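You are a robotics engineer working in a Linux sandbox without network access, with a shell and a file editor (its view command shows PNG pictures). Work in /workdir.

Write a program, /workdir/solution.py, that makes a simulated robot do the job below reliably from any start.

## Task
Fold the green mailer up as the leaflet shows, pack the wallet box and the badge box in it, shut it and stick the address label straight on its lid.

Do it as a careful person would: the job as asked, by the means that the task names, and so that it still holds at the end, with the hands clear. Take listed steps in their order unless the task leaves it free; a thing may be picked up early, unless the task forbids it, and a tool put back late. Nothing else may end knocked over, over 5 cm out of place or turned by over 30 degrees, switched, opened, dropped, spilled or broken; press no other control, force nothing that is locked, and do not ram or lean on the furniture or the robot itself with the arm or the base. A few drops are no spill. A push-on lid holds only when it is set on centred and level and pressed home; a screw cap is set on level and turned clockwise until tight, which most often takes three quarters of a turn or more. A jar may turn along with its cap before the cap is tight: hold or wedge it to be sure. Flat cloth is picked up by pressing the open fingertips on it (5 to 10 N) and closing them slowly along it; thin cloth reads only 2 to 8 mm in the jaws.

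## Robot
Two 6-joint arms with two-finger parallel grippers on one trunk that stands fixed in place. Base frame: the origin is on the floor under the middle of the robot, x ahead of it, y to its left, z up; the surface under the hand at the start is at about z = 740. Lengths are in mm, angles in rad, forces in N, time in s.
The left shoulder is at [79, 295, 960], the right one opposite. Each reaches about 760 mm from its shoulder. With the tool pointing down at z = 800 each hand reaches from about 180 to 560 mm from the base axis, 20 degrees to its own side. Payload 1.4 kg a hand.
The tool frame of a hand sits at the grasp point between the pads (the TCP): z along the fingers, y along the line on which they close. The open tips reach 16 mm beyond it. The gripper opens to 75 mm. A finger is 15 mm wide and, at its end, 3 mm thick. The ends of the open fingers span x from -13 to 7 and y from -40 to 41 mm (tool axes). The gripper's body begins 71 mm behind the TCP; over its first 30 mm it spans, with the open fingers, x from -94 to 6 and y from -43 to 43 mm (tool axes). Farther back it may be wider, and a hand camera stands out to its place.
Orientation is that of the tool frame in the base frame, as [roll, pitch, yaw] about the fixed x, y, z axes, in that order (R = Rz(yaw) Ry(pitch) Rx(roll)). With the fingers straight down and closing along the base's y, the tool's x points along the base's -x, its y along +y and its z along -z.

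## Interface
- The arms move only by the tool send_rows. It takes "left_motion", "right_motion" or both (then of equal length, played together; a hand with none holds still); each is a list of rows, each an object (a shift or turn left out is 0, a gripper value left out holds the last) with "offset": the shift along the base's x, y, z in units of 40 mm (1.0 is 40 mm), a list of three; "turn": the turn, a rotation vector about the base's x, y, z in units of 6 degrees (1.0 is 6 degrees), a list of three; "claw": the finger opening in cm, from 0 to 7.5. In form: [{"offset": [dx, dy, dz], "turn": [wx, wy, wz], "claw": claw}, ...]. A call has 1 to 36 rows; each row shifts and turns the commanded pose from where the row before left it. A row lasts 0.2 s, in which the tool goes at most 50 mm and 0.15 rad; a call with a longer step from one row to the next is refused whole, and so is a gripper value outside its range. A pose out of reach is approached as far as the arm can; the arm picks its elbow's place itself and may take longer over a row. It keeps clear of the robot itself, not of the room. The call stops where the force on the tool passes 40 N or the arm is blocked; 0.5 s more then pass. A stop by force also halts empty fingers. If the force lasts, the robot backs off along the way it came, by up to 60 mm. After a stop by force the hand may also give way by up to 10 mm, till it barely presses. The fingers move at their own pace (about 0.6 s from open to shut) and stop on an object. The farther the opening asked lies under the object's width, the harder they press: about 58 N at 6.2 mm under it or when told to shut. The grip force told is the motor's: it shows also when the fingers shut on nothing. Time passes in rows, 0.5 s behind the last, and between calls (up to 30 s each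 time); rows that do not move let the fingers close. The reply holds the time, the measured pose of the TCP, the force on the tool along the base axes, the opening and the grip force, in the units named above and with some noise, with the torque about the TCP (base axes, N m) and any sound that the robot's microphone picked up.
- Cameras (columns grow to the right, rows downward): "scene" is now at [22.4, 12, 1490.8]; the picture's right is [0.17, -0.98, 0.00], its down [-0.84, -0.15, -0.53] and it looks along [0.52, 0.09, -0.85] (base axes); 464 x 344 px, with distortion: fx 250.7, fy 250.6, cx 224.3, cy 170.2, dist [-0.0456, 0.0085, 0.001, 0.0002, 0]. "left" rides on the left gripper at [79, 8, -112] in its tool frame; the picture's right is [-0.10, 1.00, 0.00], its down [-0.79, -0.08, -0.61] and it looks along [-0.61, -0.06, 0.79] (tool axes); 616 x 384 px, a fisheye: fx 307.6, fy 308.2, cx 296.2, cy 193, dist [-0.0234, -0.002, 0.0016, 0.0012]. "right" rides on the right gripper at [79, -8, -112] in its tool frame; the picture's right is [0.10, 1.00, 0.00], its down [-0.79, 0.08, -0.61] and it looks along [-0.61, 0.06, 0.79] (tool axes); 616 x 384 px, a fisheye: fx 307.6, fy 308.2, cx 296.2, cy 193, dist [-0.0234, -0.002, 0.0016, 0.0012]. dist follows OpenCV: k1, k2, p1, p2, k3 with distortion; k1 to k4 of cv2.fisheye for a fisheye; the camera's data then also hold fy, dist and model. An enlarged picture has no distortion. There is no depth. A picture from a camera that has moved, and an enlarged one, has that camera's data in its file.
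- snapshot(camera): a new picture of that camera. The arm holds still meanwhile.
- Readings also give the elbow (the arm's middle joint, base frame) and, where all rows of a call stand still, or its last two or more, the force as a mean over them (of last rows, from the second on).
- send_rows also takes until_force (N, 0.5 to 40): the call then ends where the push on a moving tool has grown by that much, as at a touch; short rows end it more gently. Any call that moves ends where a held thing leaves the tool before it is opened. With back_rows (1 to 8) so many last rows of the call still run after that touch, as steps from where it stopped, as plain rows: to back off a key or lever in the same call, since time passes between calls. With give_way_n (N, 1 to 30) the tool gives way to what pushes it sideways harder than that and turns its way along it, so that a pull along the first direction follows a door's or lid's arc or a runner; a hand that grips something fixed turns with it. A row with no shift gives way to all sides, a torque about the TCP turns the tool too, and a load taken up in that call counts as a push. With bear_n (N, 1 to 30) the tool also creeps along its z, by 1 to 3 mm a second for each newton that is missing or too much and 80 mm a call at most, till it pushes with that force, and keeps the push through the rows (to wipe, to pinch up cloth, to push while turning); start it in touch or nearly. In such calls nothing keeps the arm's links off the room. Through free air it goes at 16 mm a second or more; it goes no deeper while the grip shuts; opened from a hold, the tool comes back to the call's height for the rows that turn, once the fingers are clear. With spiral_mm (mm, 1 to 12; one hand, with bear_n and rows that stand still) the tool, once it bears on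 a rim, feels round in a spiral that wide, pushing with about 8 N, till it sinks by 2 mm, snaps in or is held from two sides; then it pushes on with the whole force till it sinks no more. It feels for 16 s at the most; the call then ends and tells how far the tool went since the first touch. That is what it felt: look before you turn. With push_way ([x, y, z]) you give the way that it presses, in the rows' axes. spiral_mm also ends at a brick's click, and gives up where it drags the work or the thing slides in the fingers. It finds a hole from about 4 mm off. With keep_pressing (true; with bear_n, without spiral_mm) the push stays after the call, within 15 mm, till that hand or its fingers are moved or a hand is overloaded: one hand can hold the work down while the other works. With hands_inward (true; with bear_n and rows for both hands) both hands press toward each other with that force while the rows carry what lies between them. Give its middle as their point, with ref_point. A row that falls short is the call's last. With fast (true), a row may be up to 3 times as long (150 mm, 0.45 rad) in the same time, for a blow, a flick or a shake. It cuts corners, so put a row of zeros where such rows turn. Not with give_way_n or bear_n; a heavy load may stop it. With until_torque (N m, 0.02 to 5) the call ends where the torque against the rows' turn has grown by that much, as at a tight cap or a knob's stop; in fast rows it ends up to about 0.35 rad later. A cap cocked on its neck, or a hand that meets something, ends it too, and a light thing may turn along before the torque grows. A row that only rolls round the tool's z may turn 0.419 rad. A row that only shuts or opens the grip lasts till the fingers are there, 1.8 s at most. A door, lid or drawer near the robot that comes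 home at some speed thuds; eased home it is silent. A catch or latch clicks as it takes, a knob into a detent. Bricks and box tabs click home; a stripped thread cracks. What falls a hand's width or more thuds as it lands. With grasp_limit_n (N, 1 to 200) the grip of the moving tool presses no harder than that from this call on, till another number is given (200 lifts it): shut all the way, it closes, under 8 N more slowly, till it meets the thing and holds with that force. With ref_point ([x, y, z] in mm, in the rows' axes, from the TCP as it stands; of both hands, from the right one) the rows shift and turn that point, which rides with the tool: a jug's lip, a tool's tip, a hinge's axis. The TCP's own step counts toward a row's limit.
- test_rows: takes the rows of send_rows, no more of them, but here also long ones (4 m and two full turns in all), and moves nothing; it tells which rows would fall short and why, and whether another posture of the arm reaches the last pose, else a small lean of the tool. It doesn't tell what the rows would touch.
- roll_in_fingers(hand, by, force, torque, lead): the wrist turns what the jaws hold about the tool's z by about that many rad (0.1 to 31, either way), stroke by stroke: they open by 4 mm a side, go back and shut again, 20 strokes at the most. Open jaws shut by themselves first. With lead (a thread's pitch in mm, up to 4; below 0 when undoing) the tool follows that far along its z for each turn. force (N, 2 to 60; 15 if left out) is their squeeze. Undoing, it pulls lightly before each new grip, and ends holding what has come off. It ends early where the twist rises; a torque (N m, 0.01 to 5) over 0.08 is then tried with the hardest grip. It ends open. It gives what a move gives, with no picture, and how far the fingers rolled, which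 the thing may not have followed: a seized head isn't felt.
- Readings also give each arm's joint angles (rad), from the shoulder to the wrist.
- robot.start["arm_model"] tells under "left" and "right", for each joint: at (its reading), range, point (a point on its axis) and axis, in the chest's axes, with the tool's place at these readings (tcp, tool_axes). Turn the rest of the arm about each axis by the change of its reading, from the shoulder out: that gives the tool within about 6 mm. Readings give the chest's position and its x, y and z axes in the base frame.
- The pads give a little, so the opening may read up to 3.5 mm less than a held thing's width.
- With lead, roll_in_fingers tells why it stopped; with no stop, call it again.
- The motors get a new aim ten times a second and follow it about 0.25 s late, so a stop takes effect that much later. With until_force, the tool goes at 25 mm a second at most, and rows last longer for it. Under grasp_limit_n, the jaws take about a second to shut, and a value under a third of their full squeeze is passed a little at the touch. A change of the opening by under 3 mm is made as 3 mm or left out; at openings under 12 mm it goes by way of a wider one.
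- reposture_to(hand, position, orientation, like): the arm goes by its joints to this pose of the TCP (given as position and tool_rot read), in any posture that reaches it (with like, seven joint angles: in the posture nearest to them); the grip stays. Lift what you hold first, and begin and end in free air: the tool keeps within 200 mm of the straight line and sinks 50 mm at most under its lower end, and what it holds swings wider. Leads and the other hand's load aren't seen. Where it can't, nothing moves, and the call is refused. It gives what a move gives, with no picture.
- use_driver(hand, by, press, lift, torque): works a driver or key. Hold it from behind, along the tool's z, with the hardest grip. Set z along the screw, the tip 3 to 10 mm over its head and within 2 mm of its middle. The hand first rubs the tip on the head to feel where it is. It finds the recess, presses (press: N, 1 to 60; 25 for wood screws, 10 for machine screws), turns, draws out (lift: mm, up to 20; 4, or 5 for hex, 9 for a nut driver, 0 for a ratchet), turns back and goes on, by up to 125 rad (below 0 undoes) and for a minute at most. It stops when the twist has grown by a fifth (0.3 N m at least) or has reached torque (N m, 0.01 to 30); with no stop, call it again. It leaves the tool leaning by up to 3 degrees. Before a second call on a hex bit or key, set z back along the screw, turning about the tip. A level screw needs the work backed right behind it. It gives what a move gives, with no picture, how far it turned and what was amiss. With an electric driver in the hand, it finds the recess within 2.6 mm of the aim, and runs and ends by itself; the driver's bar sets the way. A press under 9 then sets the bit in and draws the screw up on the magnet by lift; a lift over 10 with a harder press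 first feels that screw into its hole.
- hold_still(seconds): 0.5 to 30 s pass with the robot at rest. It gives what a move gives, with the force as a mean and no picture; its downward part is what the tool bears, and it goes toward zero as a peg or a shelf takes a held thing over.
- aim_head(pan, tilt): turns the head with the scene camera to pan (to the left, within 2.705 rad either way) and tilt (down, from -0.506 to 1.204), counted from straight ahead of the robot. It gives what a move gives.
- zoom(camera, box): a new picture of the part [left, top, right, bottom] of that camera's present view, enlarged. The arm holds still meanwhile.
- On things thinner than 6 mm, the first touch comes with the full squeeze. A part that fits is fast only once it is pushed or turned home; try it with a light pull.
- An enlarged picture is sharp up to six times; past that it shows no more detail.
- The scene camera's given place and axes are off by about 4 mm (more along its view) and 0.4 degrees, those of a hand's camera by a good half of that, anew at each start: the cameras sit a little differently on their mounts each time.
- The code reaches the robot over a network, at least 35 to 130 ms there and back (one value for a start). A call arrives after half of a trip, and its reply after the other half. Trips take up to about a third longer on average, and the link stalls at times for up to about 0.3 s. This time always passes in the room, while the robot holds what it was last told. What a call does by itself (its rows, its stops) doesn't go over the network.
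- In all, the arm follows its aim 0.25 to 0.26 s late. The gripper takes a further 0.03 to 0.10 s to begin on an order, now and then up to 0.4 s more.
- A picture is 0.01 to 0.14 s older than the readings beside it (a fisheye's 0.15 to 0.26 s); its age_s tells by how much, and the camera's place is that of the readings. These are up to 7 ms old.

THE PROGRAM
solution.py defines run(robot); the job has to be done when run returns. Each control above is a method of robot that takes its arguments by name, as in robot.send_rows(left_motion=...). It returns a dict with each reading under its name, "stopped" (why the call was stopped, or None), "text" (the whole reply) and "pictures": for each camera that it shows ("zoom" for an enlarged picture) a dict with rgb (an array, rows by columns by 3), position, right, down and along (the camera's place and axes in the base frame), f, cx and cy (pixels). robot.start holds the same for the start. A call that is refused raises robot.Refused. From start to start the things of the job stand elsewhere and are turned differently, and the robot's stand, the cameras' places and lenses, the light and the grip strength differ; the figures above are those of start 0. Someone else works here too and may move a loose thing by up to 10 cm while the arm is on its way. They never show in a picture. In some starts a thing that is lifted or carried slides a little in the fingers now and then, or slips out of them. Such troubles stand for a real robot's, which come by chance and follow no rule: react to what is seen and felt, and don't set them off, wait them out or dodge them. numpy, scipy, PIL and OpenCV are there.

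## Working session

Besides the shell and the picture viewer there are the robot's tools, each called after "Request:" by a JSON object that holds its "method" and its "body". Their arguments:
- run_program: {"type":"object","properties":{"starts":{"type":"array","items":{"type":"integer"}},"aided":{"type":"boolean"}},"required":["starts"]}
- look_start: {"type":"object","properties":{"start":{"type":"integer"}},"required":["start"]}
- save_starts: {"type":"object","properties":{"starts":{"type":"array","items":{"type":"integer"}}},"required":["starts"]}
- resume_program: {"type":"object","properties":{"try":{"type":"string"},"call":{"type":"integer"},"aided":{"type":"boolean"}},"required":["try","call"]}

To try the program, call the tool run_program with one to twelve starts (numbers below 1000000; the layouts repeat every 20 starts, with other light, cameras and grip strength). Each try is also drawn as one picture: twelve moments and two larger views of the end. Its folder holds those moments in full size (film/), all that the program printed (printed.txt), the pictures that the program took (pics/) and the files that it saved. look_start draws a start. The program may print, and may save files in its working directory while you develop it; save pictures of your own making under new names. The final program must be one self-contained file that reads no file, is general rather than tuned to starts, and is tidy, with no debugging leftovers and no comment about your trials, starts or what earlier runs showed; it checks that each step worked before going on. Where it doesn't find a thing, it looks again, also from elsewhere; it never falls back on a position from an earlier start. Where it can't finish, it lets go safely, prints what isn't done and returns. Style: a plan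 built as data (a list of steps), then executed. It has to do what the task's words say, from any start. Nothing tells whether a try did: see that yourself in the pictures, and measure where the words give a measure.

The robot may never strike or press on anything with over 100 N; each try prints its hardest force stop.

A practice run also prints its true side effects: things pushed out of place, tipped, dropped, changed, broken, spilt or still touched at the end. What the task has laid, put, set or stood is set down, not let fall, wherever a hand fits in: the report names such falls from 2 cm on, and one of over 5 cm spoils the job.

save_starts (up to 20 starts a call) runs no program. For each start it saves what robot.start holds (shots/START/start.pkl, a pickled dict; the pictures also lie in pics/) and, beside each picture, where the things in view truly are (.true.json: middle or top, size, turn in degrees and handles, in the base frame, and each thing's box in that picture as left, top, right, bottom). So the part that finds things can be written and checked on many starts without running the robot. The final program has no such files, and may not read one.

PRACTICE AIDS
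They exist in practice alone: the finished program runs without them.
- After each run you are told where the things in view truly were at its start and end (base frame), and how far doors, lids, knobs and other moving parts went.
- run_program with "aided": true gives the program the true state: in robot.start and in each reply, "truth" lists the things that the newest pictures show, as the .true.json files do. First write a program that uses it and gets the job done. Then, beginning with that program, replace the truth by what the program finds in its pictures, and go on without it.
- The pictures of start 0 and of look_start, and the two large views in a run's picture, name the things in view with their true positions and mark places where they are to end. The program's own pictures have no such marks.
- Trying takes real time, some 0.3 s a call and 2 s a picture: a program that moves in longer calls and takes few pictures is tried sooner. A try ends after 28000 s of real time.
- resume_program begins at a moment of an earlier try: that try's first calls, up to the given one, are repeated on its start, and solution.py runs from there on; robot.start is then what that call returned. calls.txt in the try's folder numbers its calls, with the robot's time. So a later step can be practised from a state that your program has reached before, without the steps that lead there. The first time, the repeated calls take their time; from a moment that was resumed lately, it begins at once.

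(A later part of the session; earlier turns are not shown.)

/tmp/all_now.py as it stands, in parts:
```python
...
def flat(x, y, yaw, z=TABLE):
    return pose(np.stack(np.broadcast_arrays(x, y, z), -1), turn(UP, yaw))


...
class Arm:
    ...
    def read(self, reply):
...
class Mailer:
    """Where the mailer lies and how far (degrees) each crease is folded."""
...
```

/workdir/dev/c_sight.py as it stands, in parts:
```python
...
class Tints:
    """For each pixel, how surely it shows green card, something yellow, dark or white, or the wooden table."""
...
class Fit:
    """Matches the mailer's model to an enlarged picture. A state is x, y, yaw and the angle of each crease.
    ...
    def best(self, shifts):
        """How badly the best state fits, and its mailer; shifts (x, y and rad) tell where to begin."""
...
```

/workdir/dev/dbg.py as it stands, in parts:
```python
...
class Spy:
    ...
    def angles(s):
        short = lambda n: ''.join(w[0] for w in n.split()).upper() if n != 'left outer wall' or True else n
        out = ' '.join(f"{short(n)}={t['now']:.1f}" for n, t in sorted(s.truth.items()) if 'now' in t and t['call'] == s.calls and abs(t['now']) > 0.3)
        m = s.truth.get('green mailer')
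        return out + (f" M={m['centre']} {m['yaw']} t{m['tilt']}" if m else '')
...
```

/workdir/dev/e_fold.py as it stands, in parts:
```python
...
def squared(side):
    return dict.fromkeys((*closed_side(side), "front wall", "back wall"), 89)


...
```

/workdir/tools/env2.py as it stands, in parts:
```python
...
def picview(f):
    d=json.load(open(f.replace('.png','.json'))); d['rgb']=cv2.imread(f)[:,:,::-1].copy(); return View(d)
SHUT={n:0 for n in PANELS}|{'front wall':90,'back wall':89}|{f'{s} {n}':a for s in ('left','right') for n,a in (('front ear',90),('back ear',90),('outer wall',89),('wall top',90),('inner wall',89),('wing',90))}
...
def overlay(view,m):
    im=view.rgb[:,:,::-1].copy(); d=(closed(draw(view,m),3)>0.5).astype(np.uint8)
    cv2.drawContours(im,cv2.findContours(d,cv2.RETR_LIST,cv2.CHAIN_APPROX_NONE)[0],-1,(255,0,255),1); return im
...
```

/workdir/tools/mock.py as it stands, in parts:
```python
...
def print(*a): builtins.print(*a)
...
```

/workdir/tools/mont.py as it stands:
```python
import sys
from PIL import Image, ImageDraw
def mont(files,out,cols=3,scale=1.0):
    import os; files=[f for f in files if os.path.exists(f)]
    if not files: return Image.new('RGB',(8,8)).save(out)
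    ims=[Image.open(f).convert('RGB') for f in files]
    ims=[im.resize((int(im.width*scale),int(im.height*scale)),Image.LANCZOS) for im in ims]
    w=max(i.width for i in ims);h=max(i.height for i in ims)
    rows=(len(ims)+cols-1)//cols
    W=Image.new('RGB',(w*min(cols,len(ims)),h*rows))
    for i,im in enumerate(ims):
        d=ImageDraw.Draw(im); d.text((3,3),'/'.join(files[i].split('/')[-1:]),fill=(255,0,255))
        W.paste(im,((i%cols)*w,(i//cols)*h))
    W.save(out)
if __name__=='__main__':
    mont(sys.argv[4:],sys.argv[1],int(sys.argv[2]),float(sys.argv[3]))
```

```bash
cd /workdir; ls runs/124_start912/pics | tail -30; tail -30 runs/124_start912/calls.txt | cut -c1-200; cat dev/d_look.py
```

```text
480_zoom.json
480_zoom.png
481_zoom.json
481_zoom.png
501_zoom.json
501_zoom.png
520_zoom.json
520_zoom.png
539_zoom.json
539_zoom.png
540_scene.json
540_scene.png
541_zoom.json
541_zoom.png
543_scene.json
543_scene.png
544_zoom.json
544_zoom.png
546_scene.json
546_scene.png
547_zoom.json
547_zoom.png
549_left.json
549_left.png
550_zoom.json
550_zoom.png
553_right.json
553_right.png
554_zoom.json
554_zoom.png
469 1690.0 s send_rows
470 1691.2 s send_rows
471 1692.1 s send_rows
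472 1693.1 s send_rows
473 1694.0 s send_rows
474 1695.2 s send_rows
475 1696.7 s send_rows
476 1698.0 s send_rows
477 1710.6 s hold_still
478 1713.6 s send_rows
479 1719.9 s send_rows
480 1721.2 s send_rows
481 1727.5 s send_rows
482 1727.6 s zoom
483 1731.3 s snapshot
484 1731.4 s zoom
485 1743.6 s aim_head
486 1743.7 s snapshot
487 1743.7 s zoom
488 1754.5 s aim_head
489 1754.6 s snapshot
490 1754.6 s zoom
491 1767.5 s send_rows
492 1767.6 s snapshot
493 1767.7 s zoom
494 1785.1 s send_rows
495 1788.0 s send_rows
496 1788.0 s snapshot
497 1788.1 s zoom
498 1804.2 s send_rows


# ---------------------------------------------------------------- looking

def cover(arm, tool, width):
    """The places and radii of balls that hide at least what an arm does."""
    points = balls(arm, tool, width)
    return np.vstack([points, points[-7:-2] + 45 * UP]), np.r_[RADII, RADII[-7:-2]] * 1.15 + 4


def without_arms(hands, view):
    """A view with the arms marked as hiding what lies behind them, and with the trunk before the table left out."""
    if hands.near is not None:
        for x, y in product((0, 60, 120), range(-600, 600, 60)):
            tile = block("tile", flat(hands.near - 32 - x, y, 0), (60, 60, 0)).corners()
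            if carry(inv(view.pose), tile)[:, 2].min() > 10:
                hide(view, tile)
    for arm in hands.arms.values():
        hide(view, *cover(arm, arm.tool(), arm.width))
    return view


def lookout(hands, side, target, heading, steep, distance, width=0.0, other=None):
    """A pose in which a hand's camera looks at a target along about a heading and downward by so many degrees."""
    arm, tools = hands.arms[side], []
    toward = unit((arm.shoulder - target) * (1, 1, 0))
    changes = product(range(0, 161, 40), (0, 10, 25, -12, -24))
    for shift, extra in sorted(changes, key=lambda by: by[0] + 5 * abs(by[1])):
        rot = turn(UP, heading) @ turn((0, 1, 0), steep + extra + 24 - 90) @ pointing()
        sight = turn(UP, heading) @ turn((0, 1, 0), steep + extra) @ (distance, 0, 0)
        tool = holding(rot, arm.mount[:3, 3], target + shift * toward - sight)
        tools.append(raised(tool, max(0, TABLE + 60 - carry(tool, TIP)[2])))
    scores = ease(arm, np.array(tools), width, [], other=hands.filled(OTHER[side]) if other is None else other)
    for solid in hands.solids():
        scores = np.minimum(scores, (solid.distance(balls(arm, np.array(tools), width)) - RADII).min(1) / 40)
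    return tools[(scores > 0.7).argmax()] if scores.max() > 0.7 else None


def bearing(arm, point):
    return np.degrees(np.arctan2(*(point - arm.shoulder)[1::-1]))


def watch(hands, points, right):
    """A view from the head or the left hand that shows some points from above, past the right hand in some pose."""
    arm, middle, scene = hands.arms["left"], points.mean(0), hands.rig.scene
    places, radii = cover(hands.arms["right"], right, 0)

    def merit(eye):
        clear = cdist(np.linspace(eye, points, 40).reshape(-1, 3), places) > radii
        return clear.reshape(40, len(points), -1).all((0, 2)).mean() + 0.5 * unit(eye - middle)[2]

    other = np.vstack([hands.filled("right"), filling(hands.arms["right"], right) + (0, 0, 0, 10)])
    tools = [lookout(hands, "left", middle, bearing(arm, middle) + swing, steep, distance, 75, other)
             for swing, distance, steep in product((0, -40, 40, -80), (250, 330), (85, 65))]
    merits = [-1 if tool is None else merit(carry(tool, arm.mount[:3, 3])) - 0.004 * i for i, tool in enumerate(tools)]
    if max(merits) < merit(scene.pose[:3, 3]) - 0.03:
        return scene
    tool = tools[np.argmax(merits)]
    hands.travel("left", tool, 75)
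    return hands.rig.look("left")


def views(hands):
    """Pictures of the table: from the head, turned this way and that, and then from each hand."""
    for pan in (0, 0.3, -0.3):
        hands.rig.aim_head(pan)
        yield without_arms(hands, hands.rig.look("scene"))
    for side, arm in hands.arms.items():
        target = np.array([430, 230 * arm.sign, TABLE])
        tool = lookout(hands, side, target, bearing(arm, target), 70, 380)
        if tool is not None:
            hands.travel(side, tool)
            yield without_arms(hands, hands.rig.look(side))
            hands.draw_back(side)


def search(hands, name, finder):
    """What a finder makes of the first picture in which it finds something."""
    for view in views(hands):
        found = finder(view)
        if found is not None:
            hands.draw_back()
            if hands.rig.pan:
                hands.rig.aim_head(0)
                hands.rig.look("scene")
            return found
    raise Trouble(f"the {name} isn't to be seen")


def on_table(hands, right=-650):
    """Marks the cells of the table, up to some y on the right, that are within reach."""
    return (np.abs(XS - hands.near - 260) < 280) * ((YS < hands.left + 20) & (YS > right))[:, None]


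def close_look(hands, view, solid, tint, margin=12):
    """The pose of a thing of some tint from an enlarged picture, or None if it isn't about where the solid is."""
    close = without_arms(hands, hands.rig.zoom(view, solid.corners(), margin))
    corners = carry(inv(solid.frame), solid.corners())
    place, share = match(close, Tints(close).votes(tint), corners, solid.frame)
    return place if share > 0.4 else None


def find_label(hands):
    def finder(view):
        place, score = spot_label(view, on_table(hands))
        return close_look(hands, view, block("label", place, LABEL), "white") if score > 0.3 else None

    hands.label = search(hands, "label", finder)
    hands.things["feeder"] = block("feeder", hands.label @ pose((0, 40, -FEEDER[2])), np.add(FEEDER, (14, 14, 0)))
    hands.things["label"] = block("label", hands.label, np.add(LABEL, (10, 10, 4)), low=-6)


def find_box(hands, name):
    def finder(view):
        if "feeder" in hands.things:
            hide(view, block("feeder", hands.things["feeder"].frame, np.add(FEEDER, 16)).corners())
        place, score = spot_box(view, name, on_table(hands, -450))
        return close_look(hands, view, block(name, place, GOODS[name]), COLOURS[name]) if score > 0.3 else None

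    hands.things[name] = block(name, search(hands, name, finder), GOODS[name])


def find_boxes(hands):
    for name in GOODS:
        find_box(hands, name)


def come_over(hands, name, tool, claw):
    """Bring the left hand over a box and see that this still lies where it did."""
    hands.travel("left", tool, claw)
    view, box = without_arms(hands, hands.rig.look("left")), hands.things[name]
    place, share = match(view, Tints(view).votes(COLOURS[name]), carry(inv(box.frame), box.corners()), box.frame)
    if share < 0.15 or np.linalg.norm(carry(place @ inv(box.frame), box.corners()) - box.corners(), axis=1).max() > 14:
        raise Trouble(f"the {name} isn't where it was")
    return place @ inv(box.frame)


def find_blank(hands):
    """Find the flat blank, the edges of the table and the leaflet."""
    def finder(view):
        place = spot_blank(view)
        if place is not None:
            hands.near, hands.left = table_edges(view)
            leaflet = spot_leaflet(view, place)[0]
            hands.things["leaflet"] = block("leaflet", leaflet, (430, 120, 290))
        return place

    hands.near = None
    hands.mailer = Mailer(search(hands, "green mailer", finder))


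def fixed_creases(hands, shape):
    """The creases that needn't be looked at: the latched ones, and those that a lowered lid hides."""
    return hands.latched | ({"flap", "left wing", "right wing"} if shape.angles["lid"] > 35 else set())


def look(hands, before=None, unsure=()):
    """See where the mailer lies and how it is folded: as expected, as before, or otherwise at the creases named."""
    expected = hands.mailer
    shapes = [expected]
    if before is not None and before.angles != expected.angles:
        shapes.append(before.folded({name: expected.angles[name] for name in hands.latched}))
    possible = shapes + [expected.folded({name: angle}) for name in unsure for angle in (0, 45, 90)]
    corners = np.vstack([solid.corners() for shape in possible for solid in shape.solids()])

    def finder(view, margin=35, shifts=tuple(product((-60, 0, 60), (-60, 0, 60), (-0.3, 0, 0.3)))):
        close = hands.rig.zoom(view, corners, margin)
        if expected.angles["lid"] < 35:
            hide(close, hands.things["leaflet"].corners())
        misfit, mailer = min((Fit(close, shape, unsure, fixed_creases(hands, shape)).best(shifts) for shape in shapes),
                             key=lambda fit: fit[0])
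        shaded = max(expected.angles["lid"], mailer.angles["lid"]) > 25
        return mailer if misfit < (0.085 if shaded and len(shifts) > 1 else 0.03) else None

    hands.mailer = finder(hands.rig.scene, 8, [(0, 0, 0)]) or search(hands, "green mailer", finder)


def look_at_lid(hands):
    """From above a lid that is ajar looks shut, so look at it from the side."""
    m, fits = hands.mailer, []
    shapes, loose = [m.folded({"lid": lid, "flap": flap}) for lid, flap in ((46, 74), (80, 95))], {"lid", "flap"}
    corners = np.vstack([solid.corners() for lid in (30, 90) for solid in m.folded({"lid": lid}).solids()])
    for swing, side in product((10, 30, 50), SIDES):
        heading = yaw_of(m.place) + 90 + (90 - swing) * WAY[side]
        tool = lookout(hands, side, m.at("base", 0, 0, WALL + 25), heading, 18, 250, 75)
        if tool is not None:
            hands.travel(side, tool, 75)
            close = hands.rig.zoom(hands.rig.look(side), corners)
            if hands.stuck is not None:
                paint_over_label(close)
            fits += [Fit(close, shape, loose, set(PANELS) - loose).best([(0, 0, 0)]) for shape in shapes]
            hands.draw_back(side)
            misfit, seen = min(fits, key=lambda fit: fit[0])
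            if misfit < 0.02 + 0.01 * len(fits) / len(shapes):
                lid, flap = seen.angles["lid"], np.clip(seen.angles["flap"] + 3, 25, 76)
                tucked, ajar = {"lid": min(lid, 90), "flap": 95}, {"lid": min(lid, 55), "flap": flap}
                hands.mailer = m.folded(tucked if lid > (62 if flap > 60 else 68) else ajar)
                return
    raise Trouble("the lid can't be made out")


def look_for_box(hands, name):
    """See whether a box lies in the mailer, or else where it does lie."""
    m, size = hands.mailer, GOODS[name]
    if m.angles["left outer wall"] > 80:
        mouth = block("mouth", m.place, (146, 98, WALL), WALL).corners()
        close = hands.rig.zoom(hands.rig.scene, mouth, 25)
        hide(close, mouth)
        share = (getattr(Tints(close), COLOURS[name]) * close.hidden).sum() / close.hidden.sum()
        if share > 0.3 * size[0] * size[1] / (146 * 98):
            hands.floor += size[2]
            del hands.things[name]
            return
    find_box(hands, name)


def look_for_label(hands):
    """See whether the label lies on the lid, or else where it does lie."""
    if hands.pinch is None:
        place = close_look(hands, hands.rig.scene, block("label", hands.mailer.place @ ON_LID, LABEL), "white", 25)
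        if place is None:
            find_label(hands)
        seen = inv(hands.mailer.place) @ (hands.label if place is None else place)
        hands.stuck = seen if np.linalg.norm(gap(seen, ON_LID)[:3]) < 40 else None


# Each sighting: how far the camera is swung round the blank, how steeply it looks down, and from how far.
TOUR = ((0, 62, 270), (-70, 55, 230), (-35, 85, 240), (35, 45, 230), (80, 70, 230), (30, 88, 210), (0, 45, 200))


def calibrate(hands):
    """Look at the flat blank from many sides, to learn where the hands and the cameras truly are."""
    rig = hands.rig
    scene = rig.look("scene")
    close = rig.zoom(scene, carry(hands.mailer.place, rim(OUTLINE)[0]))
    from_head = sight_blank(close, hands.mailer.place, 2)
    if from_head is None:
        raise Trouble("the outline of the blank can't be made out")
    calibration = Calibration(rig, level(close.pose @ inv(from_head[0])))
    for side, arm in rig.arms.items():
        middle, count = carry(calibration.blank, (0, 40, 0)), 0
        for swing, steep, distance in TOUR:
            tool = lookout(hands, side, middle, bearing(arm, middle) + swing * arm.sign, steep, distance)
            if tool is not None:
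                hands.travel(side, tool)
                count += calibration.add(side, rig.look(side))
        hands.draw_back(side)
        if count < 3:
            raise Trouble(f"the {side} hand's camera doesn't see enough of the blank")
    hands.mailer = Mailer(calibration.blank)
    rig.head_error = inv(scene.told) @ calibration.blank @ from_head[0] @ inv(close.pose) @ scene.pose
    rig.look("scene")
```

```bash
cd /workdir; P=runs/124_start912/pics; python3 tools/mont.py /tmp/m1.png 3 0.8 $P/501_zoom.png $P/520_zoom.png $P/539_zoom.png $P/541_zoom.png $P/544_zoom.png $P/550_zoom.png; cat tools/env2.py; cat dev/c_sight.py
```

```text
import os,sys,pickle,json,time,glob,re
for _n in "a_core b_blank c_model c_sight c_things d_hands d_look e_fold e_move f_pack g_label h_plan".split():
    exec(compile(open(f'/workdir/dev/{_n}.py').read(),_n,'exec'))
def loadview(f):
    v=View.__new__(View); v.__dict__.update(pickle.load(open(f,'rb'))); return v
def picview(f):
    d=json.load(open(f.replace('.png','.json'))); d['rgb']=cv2.imread(f)[:,:,::-1].copy(); return View(d)
SHUT={n:0 for n in PANELS}|{'front wall':90,'back wall':89}|{f'{s} {n}':a for s in ('left','right') for n,a in (('front ear',90),('back ear',90),('outer wall',89),('wall top',90),('inner wall',89),('wing',90))}
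def align(view,m,free=('lid','flap')):
    """camera pose by 6-dof fit"""
    from scipy.optimize import least_squares
    t=Tints(view); seen=closed(np.maximum(t.green,0),15); P0=view.pose.copy()
    oth=closed(opened(np.clip(2*(t.yellow+t.dark+t.white),0,1),5),15); bare=1-cv2.dilate(oth,np.ones((3,3)))
    x=np.zeros(6+len(free)); sc=np.r_[1,1,1,.003,.003,.003,[1]*len(free)]
    def put(x):
        D=np.eye(4); D[:3,:3]=cv2.Rodrigues(x[3:6])[0]; D[:3,3]=x[:3]; view.pose=P0@D
        return m.folded({n:m.angles[n]+a for n,a in zip(free,x[6:])})
    def res(x,b):
        d=closed(draw(view,put(x)),15); e=max(1,int(b))
        return np.r_[cv2.GaussianBlur((d-seen)*bare,(0,0),b)[::e,::e].ravel()*e*.45,x[:3]/3,x[6:]/3]
    for b in (24,24,12,6,3,3,1.5):
        for it in range(2):
            J=np.array([(res(x+d,b)-res(x-d,b))/(2*d.sum()) for d in np.diag(sc*b/2)])
            x=x-np.linalg.solve(J@J.T+np.diag(.05/(sc*b/2)**2),J@res(x,b))
    return put(x),x
def overlay(view,m):
    im=view.rgb[:,:,::-1].copy(); d=(closed(draw(view,m),3)>0.5).astype(np.uint8)
    cv2.drawContours(im,cv2.findContours(d,cv2.RETR_LIST,cv2.CHAIN_APPROX_NONE)[0],-1,(255,0,255),1); return im
def lidfit(view,m):
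    shapes=[m.folded({"lid":l,"flap":f}) for l,f in ((46,74),(80,95))]; loose={"lid","flap"}
    return [Fit(view,s,loose,set(PANELS)-loose).best([(0,0,0)]) for s in shapes]


# ---------------------------------------------------------------- seeing how the mailer is folded

HINGES = list(PANELS)[1:]


def panel_faces(name):
    """The faces of a panel, anticlockwise from outside, and how green each is: cut edges are pale, and slots dark."""
    outline = PANELS[name][1]
    creases = [(at[:2], out[:2]) for other, (parent, _, at, out) in PANELS.items()
               if parent and name in (other, parent)]
    faces = [([(*p, CARD) for p in outline], 1), ([(*p, 0) for p in outline[::-1]], 1)]
    if name == "base":
        faces += [([(x + a, b, CARD + 0.1) for a, b in ((-2, -9), (2, -9), (2, 8), (-2, 8))], 0) for x in (-77, 77)]
    for a, b in zip(outline, np.roll(outline, -1, 0)):
        creased = any(abs((a - at) @ out) + abs((b - at) @ out) < 3 for at, out in creases)
        faces.append(([(*a, 0), (*b, 0), (*b, CARD), (*a, CARD)], 1 if creased else 0.3))
    return [(list(PANELS).index(name), corners + corners[-1:] * (8 - len(corners)), green) for corners, green in faces]


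OWNERS, CORNERS, GREEN = map(np.array, zip(*[face for name in PANELS for face in panel_faces(name)]))


def ramp(value, low, high):
    return np.clip((value - low) / (high - low), 0, 1).astype(np.float32)


def wood_colour(pixels):
    """The table's colour among pixels that aren't green. The floor may look warm too, but much less so."""
    warmth, total = pixels[:, 0] - pixels[:, 2], pixels.sum(1) + 15
    warm = (warmth > 0.045 * total) & (warmth < 0.3 * total) & (total > 200)
    if not warm.any():
        return np.array([180, 160, 125])
    return np.median(pixels[warm & (warmth > 0.5 * np.percentile(warmth[warm], 80))], 0)


class Tints:
    """For each pixel, how surely it shows green card, something yellow, dark or white, or the wooden table."""

    def __init__(self, view):
        image, self.known = cv2.GaussianBlur(view.rgb.astype(np.float32), (0, 0), 0.5), view.hidden == 0
        lead = (image[..., 1] - image[..., ::2].max(-1)) / (image.sum(-1) + 15)
        full = np.median(lead[lead > 0.04]) if (lead > 0.04).any() else 0.12
        self.green = ramp(lead / max(full, 0.08), 0.1, 0.7)
        ratio = (image + 5) / (wood_colour(image[lead < 0.01]) + 5)
        cool, light = np.log(ratio[..., 2] / ratio[..., 0]), ratio.mean(-1)
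        self.yellow = ramp(-cool, 0.35, 0.65) * ramp(light, 0.25, 0.4)
        self.dark = ramp(light, 0.8, 0.45) * ramp(cool - np.minimum(light - 0.4, 0), 0.05, 0.2) * (1 - self.green)
        self.white = ramp(light, 0.7, 0.95) * ramp(cool, 0.12, 0.24) * (1 - self.green)
        self.wood = np.clip(1 - self.green - self.yellow - self.dark - self.white, 0, 1) * ramp(light, 0.25, 0.4)

    def votes(self, tint):
        """For each pixel: 1 for the tint, -1 for card or table, 0 for what is hidden or may be print."""
        return (getattr(self, tint) - self.wood - self.green * (tint != "green")) * self.known


def closed(mask, size):
    return cv2.morphologyEx(mask, cv2.MORPH_CLOSE, cv2.getStructuringElement(cv2.MORPH_ELLIPSE, (size, size)))


def opened(mask, size):
    return 1 - closed(1 - mask, size)


def paint_over_label(view):
    """Make what is white within the outline of the green card green too, as a label there is part of that outline."""
    tints = Tints(view)
    card = (tints.green > 0.5).astype(np.uint8)
    outlines = cv2.findContours(closed(card, 3), cv2.RETR_EXTERNAL, cv2.CHAIN_APPROX_SIMPLE)[0]
    if outlines:
        inside = cv2.fillConvexPoly(0 * card, cv2.convexHull(max(outlines, key=cv2.contourArea)), 1)
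        label = inside * cv2.dilate(closed(tints.white, 15), np.ones((5, 5))) > 0.3
        view.rgb = np.where(label[..., None], np.median(view.rgb[card > 0], 0), view.rgb).astype(np.uint8)


def draw(view, mailer):
    """Where an enlarged picture would show the mailer's green."""
    frames = inv(view.pose) @ np.array([mailer.frames[name] for name in PANELS])
    corners = carry(frames[OWNERS], CORNERS)
    normals = np.cross(corners[:, 1] - corners[:, 0], corners[:, 2] - corners[:, 1])
    offsets = (normals * corners[:, 0]).sum(1)
    at = corners[..., :2] / corners[..., 2:] * view.focal + view.centre
    size = view.rgb.shape[1::-1]
    low, high = np.clip(at.min(1), 0, size).astype(int), np.clip(at.max(1) + 2, 0, size).astype(int)
    u, v = [((np.arange(n) - c) / f).astype(np.float32) for n, c, f in zip(size, view.centre, view.focal)]
    nearness, green = np.zeros((2, *size[::-1]), np.float32)
    for i in np.flatnonzero((offsets < 0) & (high > low).all(1)):
        (left, top), (right, bottom) = low[i], high[i]
        inside = np.zeros((bottom - top, right - left), np.uint8)
        cv2.fillConvexPoly(inside, np.round((at[i] - low[i]) * 16).astype(np.int32), 1, shift=4)
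        a, b, c = (normals[i] / offsets[i]).tolist()
        near = np.minimum(a * u[left:right] + (b * v[top:bottom, None] + c), 1 / corners[i, :, 2].min(),
                          dtype=np.float32)
        shown = (inside > 0) & (near > nearness[top:bottom, left:right])
        np.copyto(nearness[top:bottom, left:right], near, where=shown)
        np.copyto(green[top:bottom, left:right], GREEN[i], where=shown)
    return green


class Fit:
    """Matches the mailer's model to an enlarged picture. A state is x, y, yaw and the angle of each crease.

    Where the picture is marked, the leaflet is behind the mailer: white isn't card there, and green may be print."""

    STEPS = np.r_[0.6, 0.6, 0.25, [0.5 if name in ("back wall", "lid") else 1.0 for name in HINGES]]
    LEAST = np.array([-4 if "wall" in name else -24 for name in HINGES])

    def __init__(self, view, expected, unsure, latched):
        tints = Tints(view)
        others = closed(opened(np.clip(2 * (tints.yellow + tints.dark + tints.white * tints.known), 0, 1), 5), 15)
        self.view, self.seen, self.bare = view, tints.green, 1 - cv2.dilate(others, np.ones((3, 3)))
        self.floor = -tints.known.astype(np.float32)
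        self.expected = np.r_[expected.place[:2, 3], yaw_of(expected.place), [expected.angles[name] for name in HINGES]]
        self.spread = np.r_[200, 200, 60, [50 if name in unsure else 4 for name in HINGES]]
        self.loose = [3 + i for i, name in enumerate(HINGES) if name not in latched]
        # The outside of the lid is printed, so only its outline counts once it shows.
        self.grain = 15 if expected.angles["lid"] > 45 else 1
        self.seen = closed(self.seen, self.grain)

    def drawn(self, state):
        green = draw(self.view, self.mailer(state))
        return closed(green, self.grain) if self.grain > 1 else green

    @staticmethod
    def mailer(state):
        return Mailer(flat(*state[:3]), dict(zip(HINGES, state[3:])))

    def wrong(self, drawn, blur):
        return cv2.GaussianBlur(np.maximum(drawn - self.seen, self.floor) * self.bare, (0, 0), blur)

    def misfit(self, state, blur):
        every = max(1, int(blur))
        return self.wrong(self.drawn(state), blur)[::every, ::every].ravel() * every * 0.45

    def cost(self, state):
        wrong = self.misfit(state, 1.0)
        return wrong @ wrong + 8 * np.log1p(((state - self.expected) / self.spread) ** 2 / 8).sum()

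    def refine(self, state, free, blurs):
        state = state.copy()
        for blur in blurs:
            probes = np.diag(self.STEPS * blur)[free]
            jac = np.array([(self.misfit(state + d, blur) - self.misfit(state - d, blur)) / (2 * d.sum())
                            for d in probes])
            for _ in range(3):
                off = ((state - self.expected) / self.spread)[free]
                pull = 1 / (1 + off**2 / 8) / self.spread[free] ** 2
                change = np.linalg.solve(jac @ jac.T + np.diag(pull + 0.1 / probes.sum(1) ** 2),
                                         -jac @ self.misfit(state, blur) - pull * off * self.spread[free])
                state[free] += change
                state[3:] = state[3:].clip(self.LEAST, 145)
        return state

    def sweep(self, state, index):
        """The best state that differs from this one in a single crease."""
        angles = np.r_[state[index], np.arange(self.LEAST[index - 3] // 6 * 6 + 6, 110, 3.0)]
        return min((np.r_[state[:index], angle, state[index + 1:]] for angle in angles), key=self.cost)

    def best(self, shifts):
        """How badly the best state fits, and its mailer; shifts (x, y and rad) tell where to begin."""
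        place, unsure = [0, 1, 2], [i for i in self.loose if self.spread[i] > 10]
        guesses = [self.expected + np.r_[x, y, np.degrees(yaw), np.zeros(len(HINGES))] for x, y, yaw in shifts]
        state = min((self.refine(guess, place, (12, 6, 3)) for guess in guesses), key=self.cost)
        for swept in (unsure, unsure, self.loose):
            for index in swept:
                state = self.sweep(state, index)
            state = min(state, self.refine(state, place + self.loose, (3, 1.5)), key=self.cost)
        drawn = self.drawn(state)
        wrong = self.wrong(drawn, 1.5) * cv2.dilate(drawn, np.ones((13, 13)))
        return (wrong**2).sum() / ((drawn * self.bare).sum() + 1), self.mailer(state)
```

View /tmp/m1.png

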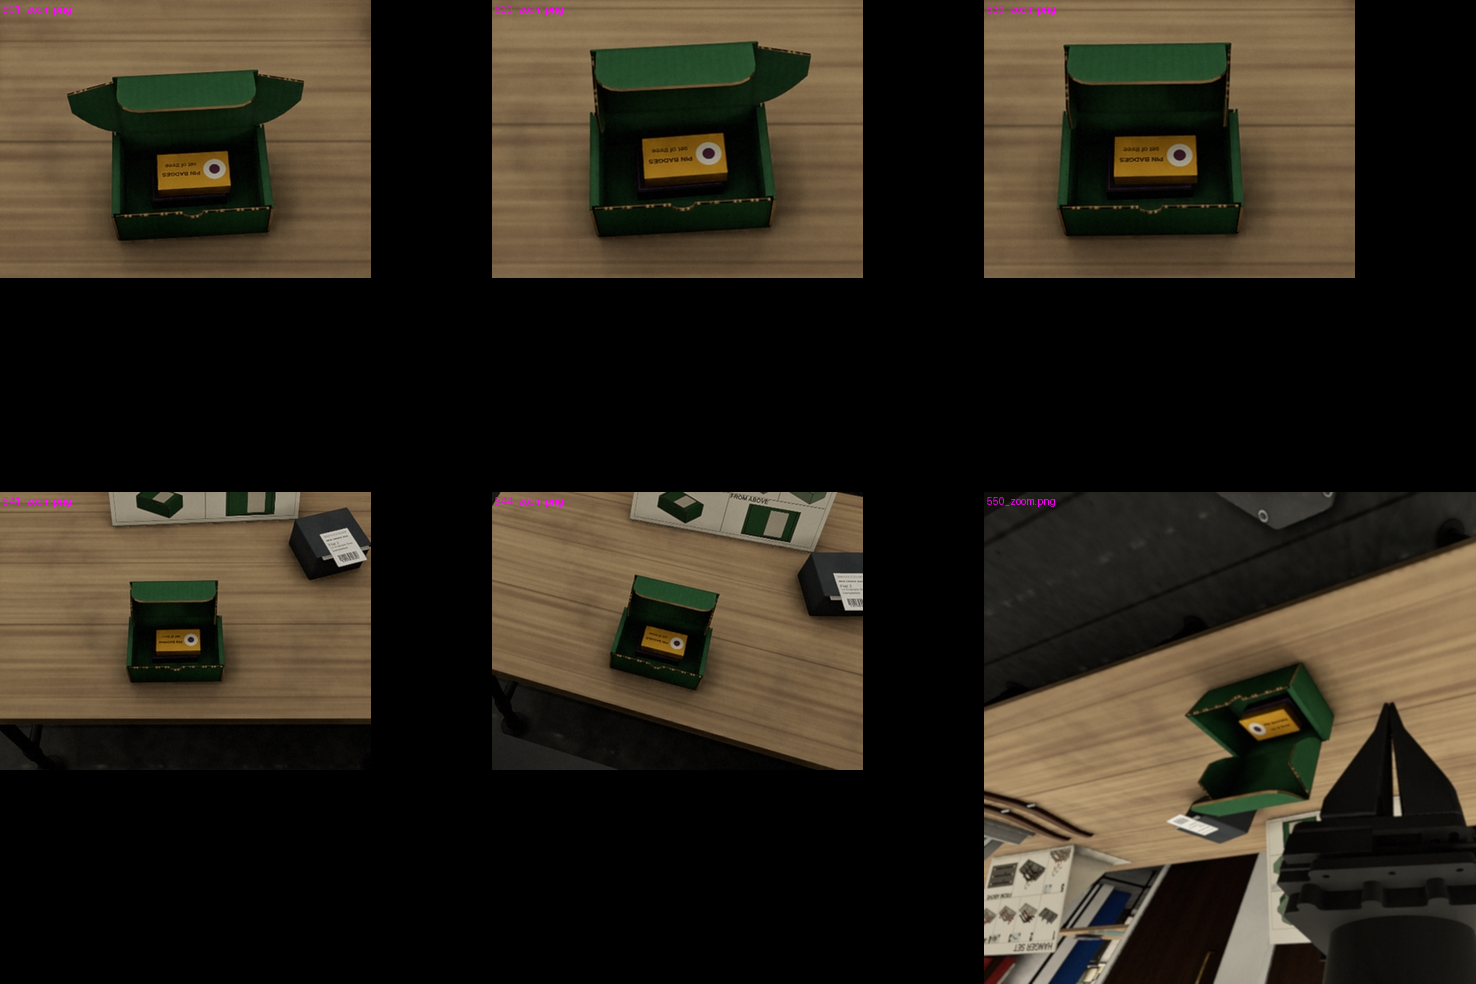

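```bash
cd /workdir; cat > /tmp/t1.py <<'E'
exec(open('/workdir/tools/env2.py').read())
P='/workdir/runs/124_start912/pics/'
ims=[]
for f,wings in (('501',(0,0)),('520',(93,0)),('539',(93,93)),('541',(93,93)),('544',(93,93))):
    v=picview(P+f+'_zoom.png')
    m=Mailer(flat(422,19,-89),SHUT|{'lid':12,'flap':60,'left wing':wings[0],'right wing':wings[1]})
    lat=set(squared('left'))|set(squared('right'))
    F=Fit(v,m,('lid','right wing','flap'),lat)
    mis,mm=F.best([(0,0,0)])
    print(f,round(mis,4),mm.place[:2,3].round(),{k:round(float(mm.angles[k])) for k in ('lid','flap','left wing','right wing')})
    t=Tints(v)
    im=overlay(v,mm); g=cv2.cvtColor((t.green*255).astype(np.uint8),cv2.COLOR_GRAY2BGR); d=cv2.cvtColor((F.bare*255).astype(np.uint8),cv2.COLOR_GRAY2BGR)
    ims.append(np.hstack([im,g,d]))
    if f=='539':
        for p in ((140,200),(140,110),(250,225),(130,230),(200,125),(200,80)): print(p,v.rgb[p[1]-2:p[1]+3,p[0]-2:p[0]+3].reshape(-1,3).mean(0))
cv2.imwrite('/tmp/m1.png',np.vstack(ims[1:4]))
E
python3 /tmp/t1.py
```

```text
501 0.0304 [418.  20.] {'lid': 4, 'flap': 71, 'left wing': -1, 'right wing': -2}
520 0.0319 [419.  21.] {'lid': 4, 'flap': 72, 'left wing': 94, 'right wing': -2}
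539 0.0557 [418.  21.] {'lid': 4, 'flap': 28, 'left wing': 95, 'right wing': 96}
(140, 200) [2.88 6.48 2.52]
(140, 110) [ 5.72 13.64  4.24]
(250, 225) [41.36 25.24  3.32]
(130, 230) [ 5.92 16.64  6.76]
(200, 125) [ 9.4  23.56  8.32]
(200, 80) [35.04 71.68 39.76]
541 0.0523 [418.  21.] {'lid': 2, 'flap': 71, 'left wing': 95, 'right wing': 96}
544 0.051 [420.  20.] {'lid': 3, 'flap': 70, 'left wing': 95, 'right wing': 96}
```

View /tmp/m1.png

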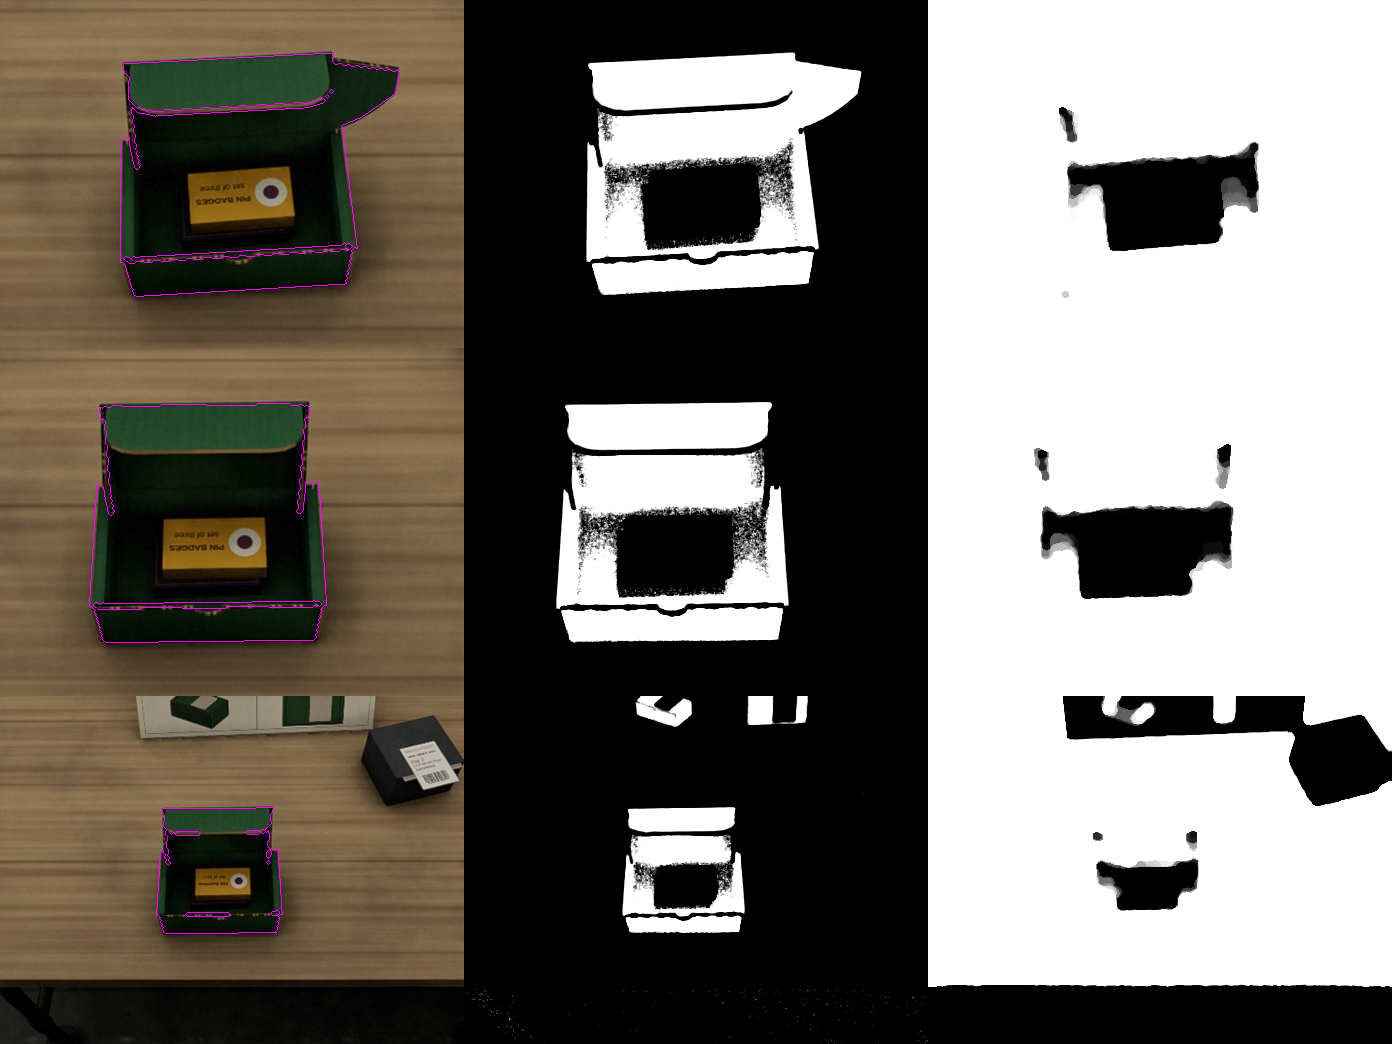

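```bash
cd /workdir; cat dev/e_move.py; sed -n 95,217p dev/d_hands.py
```

```text
# ---------------------------------------------------------------- sliding things about

UPRIGHT = ROTATIONS[ROTATIONS[:, 2, 2] < -0.6]


def between(start, goal, count):
    return np.array([nudged(start, gap(start, goal) * t) for t in np.linspace(0, 1, count)])


def pull(hands, paths, force):
    """Bear on something with the fingertips of one hand or both, and draw it along their paths."""
    for side, path in paths.items():
        hands.press(side, Mark(path[0], 0), force)
    marks = {side: [Mark(b, force=0.4 * force * unit(b[:3, 3] - a[:3, 3] + 1e-6) - force * UP)
                    for a, b in zip(path, path[1:])] for side, path in paths.items()}
    hands.rig.move(marks, step=8)
    hands.rig.follow({side: path[-1:] for side, path in marks.items()}, every_way=True)
    for side in paths:
        hands.let_go(side)


def tow(hands, shapes):
    """Slide the mailer by a latched wall, if a hand can pinch one all the way. Tells whether it did."""
    closed = [side for side in SIDES if f"{side} outer wall" in hands.latched]
    walls = [((WAY[side] * 78, y, 40), 90, closed_side(side)) for side in closed for y in (-5, -22)]
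    walls += [((x, -50, 40), 0, ("front wall",)) for x in (-35, 35) if len(closed) == 2]
    rots = np.concatenate([turn((0, 1, 0), np.arange(-50, 51, 10)) @ pointing(face=(face, 0, 0)) for face in (1, -1)])
    options = []
    for side, (spot, yaw, touched) in product(SIDES, walls):
        paths = np.array([shape.place for shape in shapes]) @ holding(turn(UP, yaw) @ rots, TIP, spot)[:, None]
        paths = np.concatenate([raised(paths[:, :1], 40), paths, raised(paths[:, -1:], 40)], 1)
        scores = hands.rate(side, paths, 36, shapes[:1] + shapes + shapes[-1:], touched)
        merits = np.minimum(scores, 1) - 0.3 * rots[:, 2, 2] - 0.01 * len(options)
        options.append((merits.max(), scores[merits.argmax()], side, paths[merits.argmax()]))
    _, score, side, (above, grasp, *path, off) = max(options, key=lambda option: option[0])
    if score < 0.4:
        return False
    hands.draw_back(OTHER[side])
    hands.travel(side, above, 36)
    marks = [grasp, Mark(grasp, 0, rows=7), *path, Mark(path[-1], rows=2), Mark(path[-1], 36, rows=4), off]
    hands.rig.move({side: marks}, step=11, slips=1, grasp_limit_n=12)
    return True


def drag_holds(hands, side, shapes):
    """The paths of poses in which a hand can bear on its side of the mailer as that slides, and their merits."""
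    wall = hands.mailer.angles[f"{side} outer wall"]
    if wall > 80 and hands.floor < WALL:
        paths = np.stack([on_wall_top(shape, side) for shape in shapes], 1)
        return paths, -np.linspace(0, 0.2, len(paths))
    spots = [(WAY[side] * x, y, hands.floor) for x in ((60,) if wall > 10 else (115, 60)) for y in (-25, 25)]
    paths = np.concatenate([np.stack([hand_on(UPRIGHT, shape.at("base", *spot)) for shape in shapes], 1)
                            for spot in spots])
    return paths, -np.linspace(0, 0.2, len(paths)) - paths[:, 0, 2, 2]


def drag(hands, goal):
    """Slide the mailer to a pose: by a wall, or else with a hand on each side of it."""
    shapes, paths = [hands.mailer.moved(place) for place in between(hands.mailer.place, goal, 4)], {}
    if not (hands.latched and hands.floor < WALL and tow(hands, shapes)):
        for side in SIDES:
            options, merits = drag_holds(hands, side, shapes)
            touched = closed_side(side) if hands.mailer.angles[f"{side} outer wall"] > 80 else ()
            other = filling(hands.arms["left"], paths["left"]) if paths else None
            scores = hands.rate(side, options, 0, shapes, touched, other)
            best = (np.minimum(scores, 1) + merits).argmax()
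            hands.need(scores[best], "slide the mailer")
            paths[side] = options[best]
        pull(hands, paths, 8)
    hands.mailer = shapes[-1]


def clearance(hands, spots):
    """At some spots (x, y, yaw): how far the mailer would lie from other things, and its base from the table's edge."""
    own = np.vstack([np.linspace(solid.corners(), np.roll(solid.corners(), 1, 0), 4)[1:].reshape(-1, 3)
                     for solid in hands.mailer.moved(np.eye(4)).solids()])
    own = np.unique(np.maximum(own, (-np.inf, -np.inf, 9)).round(), axis=0)
    places = flat(*np.moveaxis(spots, -1, 0))
    points, base = carry(places, own), carry(places, block("base", pose(), (166, 103, 0)).corners())
    gaps = [solid.distance(points).min(-1) for solid in [*hands.things.values(), ROBOT[0]]]
    return np.min(gaps + [base[..., 0].min(-1) - hands.near], 0)


def first_leg(hands, start, goal, corners):
    """Where to slide the mailer first: to the goal, or to a corner by which it gets there without meeting anything."""
    corners = np.vstack([goal, corners[np.linalg.norm((corners - start) * (1, 1, 3), axis=1) > 35]])
    routes = np.concatenate([np.linspace(start, corners, 7, axis=1), np.linspace(corners, goal, 7, axis=1)[:, 1:]], 1)
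    legs = np.linalg.norm(np.diff(routes, axis=1) * (1, 1, 3), axis=-1)
    costs = (legs * (1 + 0.05 * (14 - clearance(hands, routes[:, 1:])).clip(0) ** 2)).sum(1)
    return corners[(costs + 40 * (np.arange(len(costs)) > 0)).argmin()]


def make_room(hands, best, act, *args):
    """Unless a step has room where the mailer lies, slide that toward a place near the step's best one where it has."""
    place, scale = hands.mailer.place, (45, 60, 20)
    here = np.r_[place[:2, 3], best[2] + wrap(yaw_of(place) - best[2])]
    room = Rehearsal(hands, place).room_for(act, *args) - (clearance(hands, here) < -5)
    if room > 0.5:
        return False
    spots = best + np.array(list(product(range(-120, 61, 15), range(-80, 201, 20), range(-30, 41, 5))), float)
    costs = np.linalg.norm((spots - best) / scale, axis=1) + 0.3 * (16 - clearance(hands, spots)).clip(0)
    goal = None
    for count in range(220):
        spot = spots[costs.argmin()]
        found = Rehearsal(hands, flat(*spot)).room_for(act, *args)
        if found > max(room + 0.1, ENOUGH):
            corner = first_leg(hands, here, spot, spots[::11])
            stops = (flat(*stop) for stop in (corner, (here + corner) / 2))
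            stop = next((stop for stop in stops if Rehearsal(hands, place).room_for(drag, stop) > ENOUGH), None)
            if stop is not None:
                goal, room = stop, found
        if room > np.interp(count, (0, 25, 150), (0.75, 0.3, ENOUGH)):
            break
        costs += 2.5 * np.exp(-1.5 * np.linalg.norm((spots - spot) / scale, axis=1) ** 2)
    if goal is not None:
        drag(hands, goal)
    return goal is not None


def parking(hands, name, places):
    """How badly a box would lie at some places: it belongs well left of the work, in easy reach and by itself."""
    x, y = places[..., 0], places[..., 1]
    faults = [min(390, hands.left - 65) - y, y - hands.left + 50, y - 470,
              max(hands.near + 55, 310) - x, y - 110 - x, x - 500]
    faults += [85 - hands.things[other].distance(places) for other in GOODS if other != name and other in hands.things]
    return np.clip(faults, 0, None).sum(0)


def park(hands, name):
    """Slide a box off the blank and out of the way."""
    box = hands.things[name]
    start = box.frame[:3, 3]
    goals = np.array([(x, y, TABLE) for x in range(240, 541, 15) for y in range(300, 521, 15)], float)
    tracks = np.linspace(start, goals, 12, axis=1)[:, 2:]
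    others = [solid.distance(tracks) for other, solid in hands.things.items() if other != name]
    blank = np.min([solid.distance(tracks) for solid in hands.mailer.solids()], 0)
    lying = min(solid.distance(start) for solid in hands.mailer.solids())
    bumps = (50 - np.min(others, 0)).clip(0).max(1) + (min(lying, 50) - blank).clip(0).max(1)
    goal = goals[(parking(hands, name, goals) + bumps + 0.15 * np.linalg.norm(goals - start, axis=1)).argmin()]
    options = np.stack([hand_on(UPRIGHT, top + box.high * UP) for top in np.linspace(start, goal, 3)], 1)
    scores = hands.rate("left", np.concatenate([raised(options[:, :1], 25), options], 1), 0, touched=(name,))
    best = (np.minimum(scores, 1) - 0.5 * options[:, 0, 2, 2]).argmax()
    hands.need(scores[best], f"slide the {name} aside")
    come_over(hands, name, raised(options[best, 0], 25), 0)
    filled = filling(hands.arms["left"], options[best])
    hold, room = hands.find_hold("right", [(x, 0) for x in (40, 110, 170)], [], filled, 66)
    if lying < 40 and room > ENOUGH:
        hands.press("right", hold)
    pull(hands, {"left": options[best]}, 6)
    hands.things[name] = block(name, pose(goal - start) @ box.frame, GOODS[name])
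        for side in sides or SIDES:
            if np.linalg.norm(gap(self.arms[side].aim, self.home(side))[:3]) > 30:
                self.travel(side, self.home(side))

    def clear(self, upset=False):
        """Let go of the mailer and take both hands out of the way. After an upset, any hand may still hold it."""
        for side in sorted(SIDES, key=lambda side: np.linalg.norm(self.arms[side].wanted)) * 3:
            arm = self.arms[side]
            try:
                if arm.tip()[2] < TABLE + 190 and (upset or np.linalg.norm(arm.wanted) > 0.5):
                    keeps = not upset or arm.width > 60 or (side == "right" and self.pinch)
                    loose = Mark(arm.tool(), None if keeps else min(arm.width + 22, 75), rows=3)
                    self.rig.move({side: [loose, arm.tool() @ pose((0, 0, -45))]}, step=12)
                self.draw_back(side)
            except Trouble:
                upset = True
        for side in SIDES:
            if self.arms[side].adrift:
                self.rig.anchor(side)

    def rate(self, side, paths, widths, shapes=None, touched=(), other=None):
        """The least ease along each of several paths (paths by moments)."""
        q, room = self.arms[side].solve(paths)
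        scores = np.minimum(np.minimum(room.min(1) / 0.2, (1.2 - np.abs(np.diff(q, axis=1)).max((1, 2))) / 0.3), AMPLE)
        for i, width in enumerate(np.broadcast_to(widths, paths.shape[1])):
            left = scores > -0.3
            scores[left] = np.minimum(scores[left], ease(
                self.arms[side], paths[left, i], width, self.solids(shapes and shapes[i]), touched, True, other))
        return scores

    def lay_out(self, side, stages, other=None):
        """Poses in which the shut fingertips go through the stages, and the least ease among them."""
        tools, scores = [], []
        for stage in stages:
            reach = np.abs(stage.way @ ROTATIONS[:, :, :2]) @ (5.5, 2.5)
            tools.append(holding(ROTATIONS, TIP, stage.tip - reach[:, None] * stage.way))
            fits = np.minimum(stage.fit(ROTATIONS), AMPLE) if stage.fit else np.full(len(ROTATIONS), AMPLE)
            fits[fits > -0.5] = np.minimum(fits[fits > -0.5], ease(
                self.arms[side], tools[-1][fits > -0.5], 0, self.solids(stage.mailer), stage.touched, True, other))
            scores.append(fits)
        chain, least = thread(np.array(scores), ROTATIONS)
        return np.array(tools)[np.arange(len(chain)), chain], least

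    def find_hold(self, side, spots, shapes, other, width=0):
        """The best pose in which to press on one of some spots of the blank, and its ease.

        With a width, the two fingertips press side by side, so that the blank can't turn about them."""
        rots = ROTATIONS[ROTATIONS[:, 2, 2] < -0.45]
        if width:
            rots = np.concatenate([self.mailer.place[:3, :3] @ turn(UP, yaw) @ turn((0, 1, 0), np.arange(-50, 51, 10))
                                   @ pointing() for yaw in (0, -20, 20, 180, 160, 200)])
        arm, options = self.arms[side], []
        for x, y in spots:
            tools = hand_on(rots, self.mailer.at("base", x, y, self.floor))
            scores = ease(arm, raised(tools, 25), width, self.solids(), tips=True, other=other)
            for solids, others in [([], other)] + [(self.solids(shape), None) for shape in shapes]:
                left = scores > -0.3
                scores[left] = np.minimum(scores[left], ease(arm, tools[left], width, solids, ("base",), True, others))
            merits = np.minimum(scores, 1.3) - 0.4 * rots[:, 2, 2] - 0.04 * len(options)
            options.append((merits.max(), Mark(tools[merits.argmax()], width), scores[merits.argmax()]))
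            if merits.max() > 1.55:
                break
        return max(options, key=lambda option: option[0])[1:]

    def press(self, side, hold, force=24.0):
        """Set the fingertips down and bear on them."""
        self.travel(side, raised(hold.tool, 25), hold.claw)
        self.bear(side, hold.tool, force)

    def bear(self, side, tool, force):
        force = min(force, strongest(self.arms[side], tool))
        self.rig.move({side: [raised(tool, 6), Mark(tool, force=-2 * UP, rows=4),
                              Mark(tool, force=-force * UP, rows=5)]}, step=8)

    def let_go(self, side, height=25):
        arm = self.arms[side]
        self.rig.move({side: [Mark(arm.tool(), rows=2), raised(arm.tool(), height)]}, step=12)


class Idle:
    """A rig that only pretends to move, and sees nothing."""

    def __init__(self, rig):
        self.arms, self.scene, self.heard = copy.deepcopy(rig.arms), rig.scene, ""

    def move(self, paths, *_, **__):
        for side, path in paths.items():
            arm = self.arms[side]
            for mark in (mark if isinstance(mark, Mark) else Mark(mark) for mark in path):
                arm.aim, arm.wanted = mark.tool, np.asarray(mark.force, float)
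                arm.width = arm.width if mark.claw is None else mark.claw

    def wait(self, *_):
        pass

    def look(self, *_):
        raise Trouble("nothing is seen in a rehearsal")

    follow, settle, zoom = move, wait, look


class Rehearsal(Hands):
    """Goes through a step with the mailer at some place, moving nothing, to learn how much room it has."""

    def __init__(self, hands, place):
        vars(self).update(vars(hands), things=dict(hands.things), latched=set(hands.latched), room=AMPLE)
        self.rig, self.mailer = Idle(hands.rig), hands.mailer.moved(place)
        self.arms = self.rig.arms

    def travel(self, side, goal, claw=0.0):
        self.rig.move({side: [Mark(goal, claw)]})

    def room_for(self, act, *args):
        try:
            act(self, *args)
        except Trouble:
            pass
        return self.room


def hand_on(rots, place):
    """Poses in which the shut fingertips rest on a level surface at a place."""
    return holding(rots, TIP, place + (np.abs(rots[..., 2, :2]) @ (5.5, 2.5))[..., None] * UP)
```

```bash
cd /workdir; P=runs/124_start919/pics; ls $P/*zoom.png | wc -l; python3 tools/mont.py /tmp/m1.png 6 0.5 $(ls $P/*zoom.png | tail -30)
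```

```text
59
```

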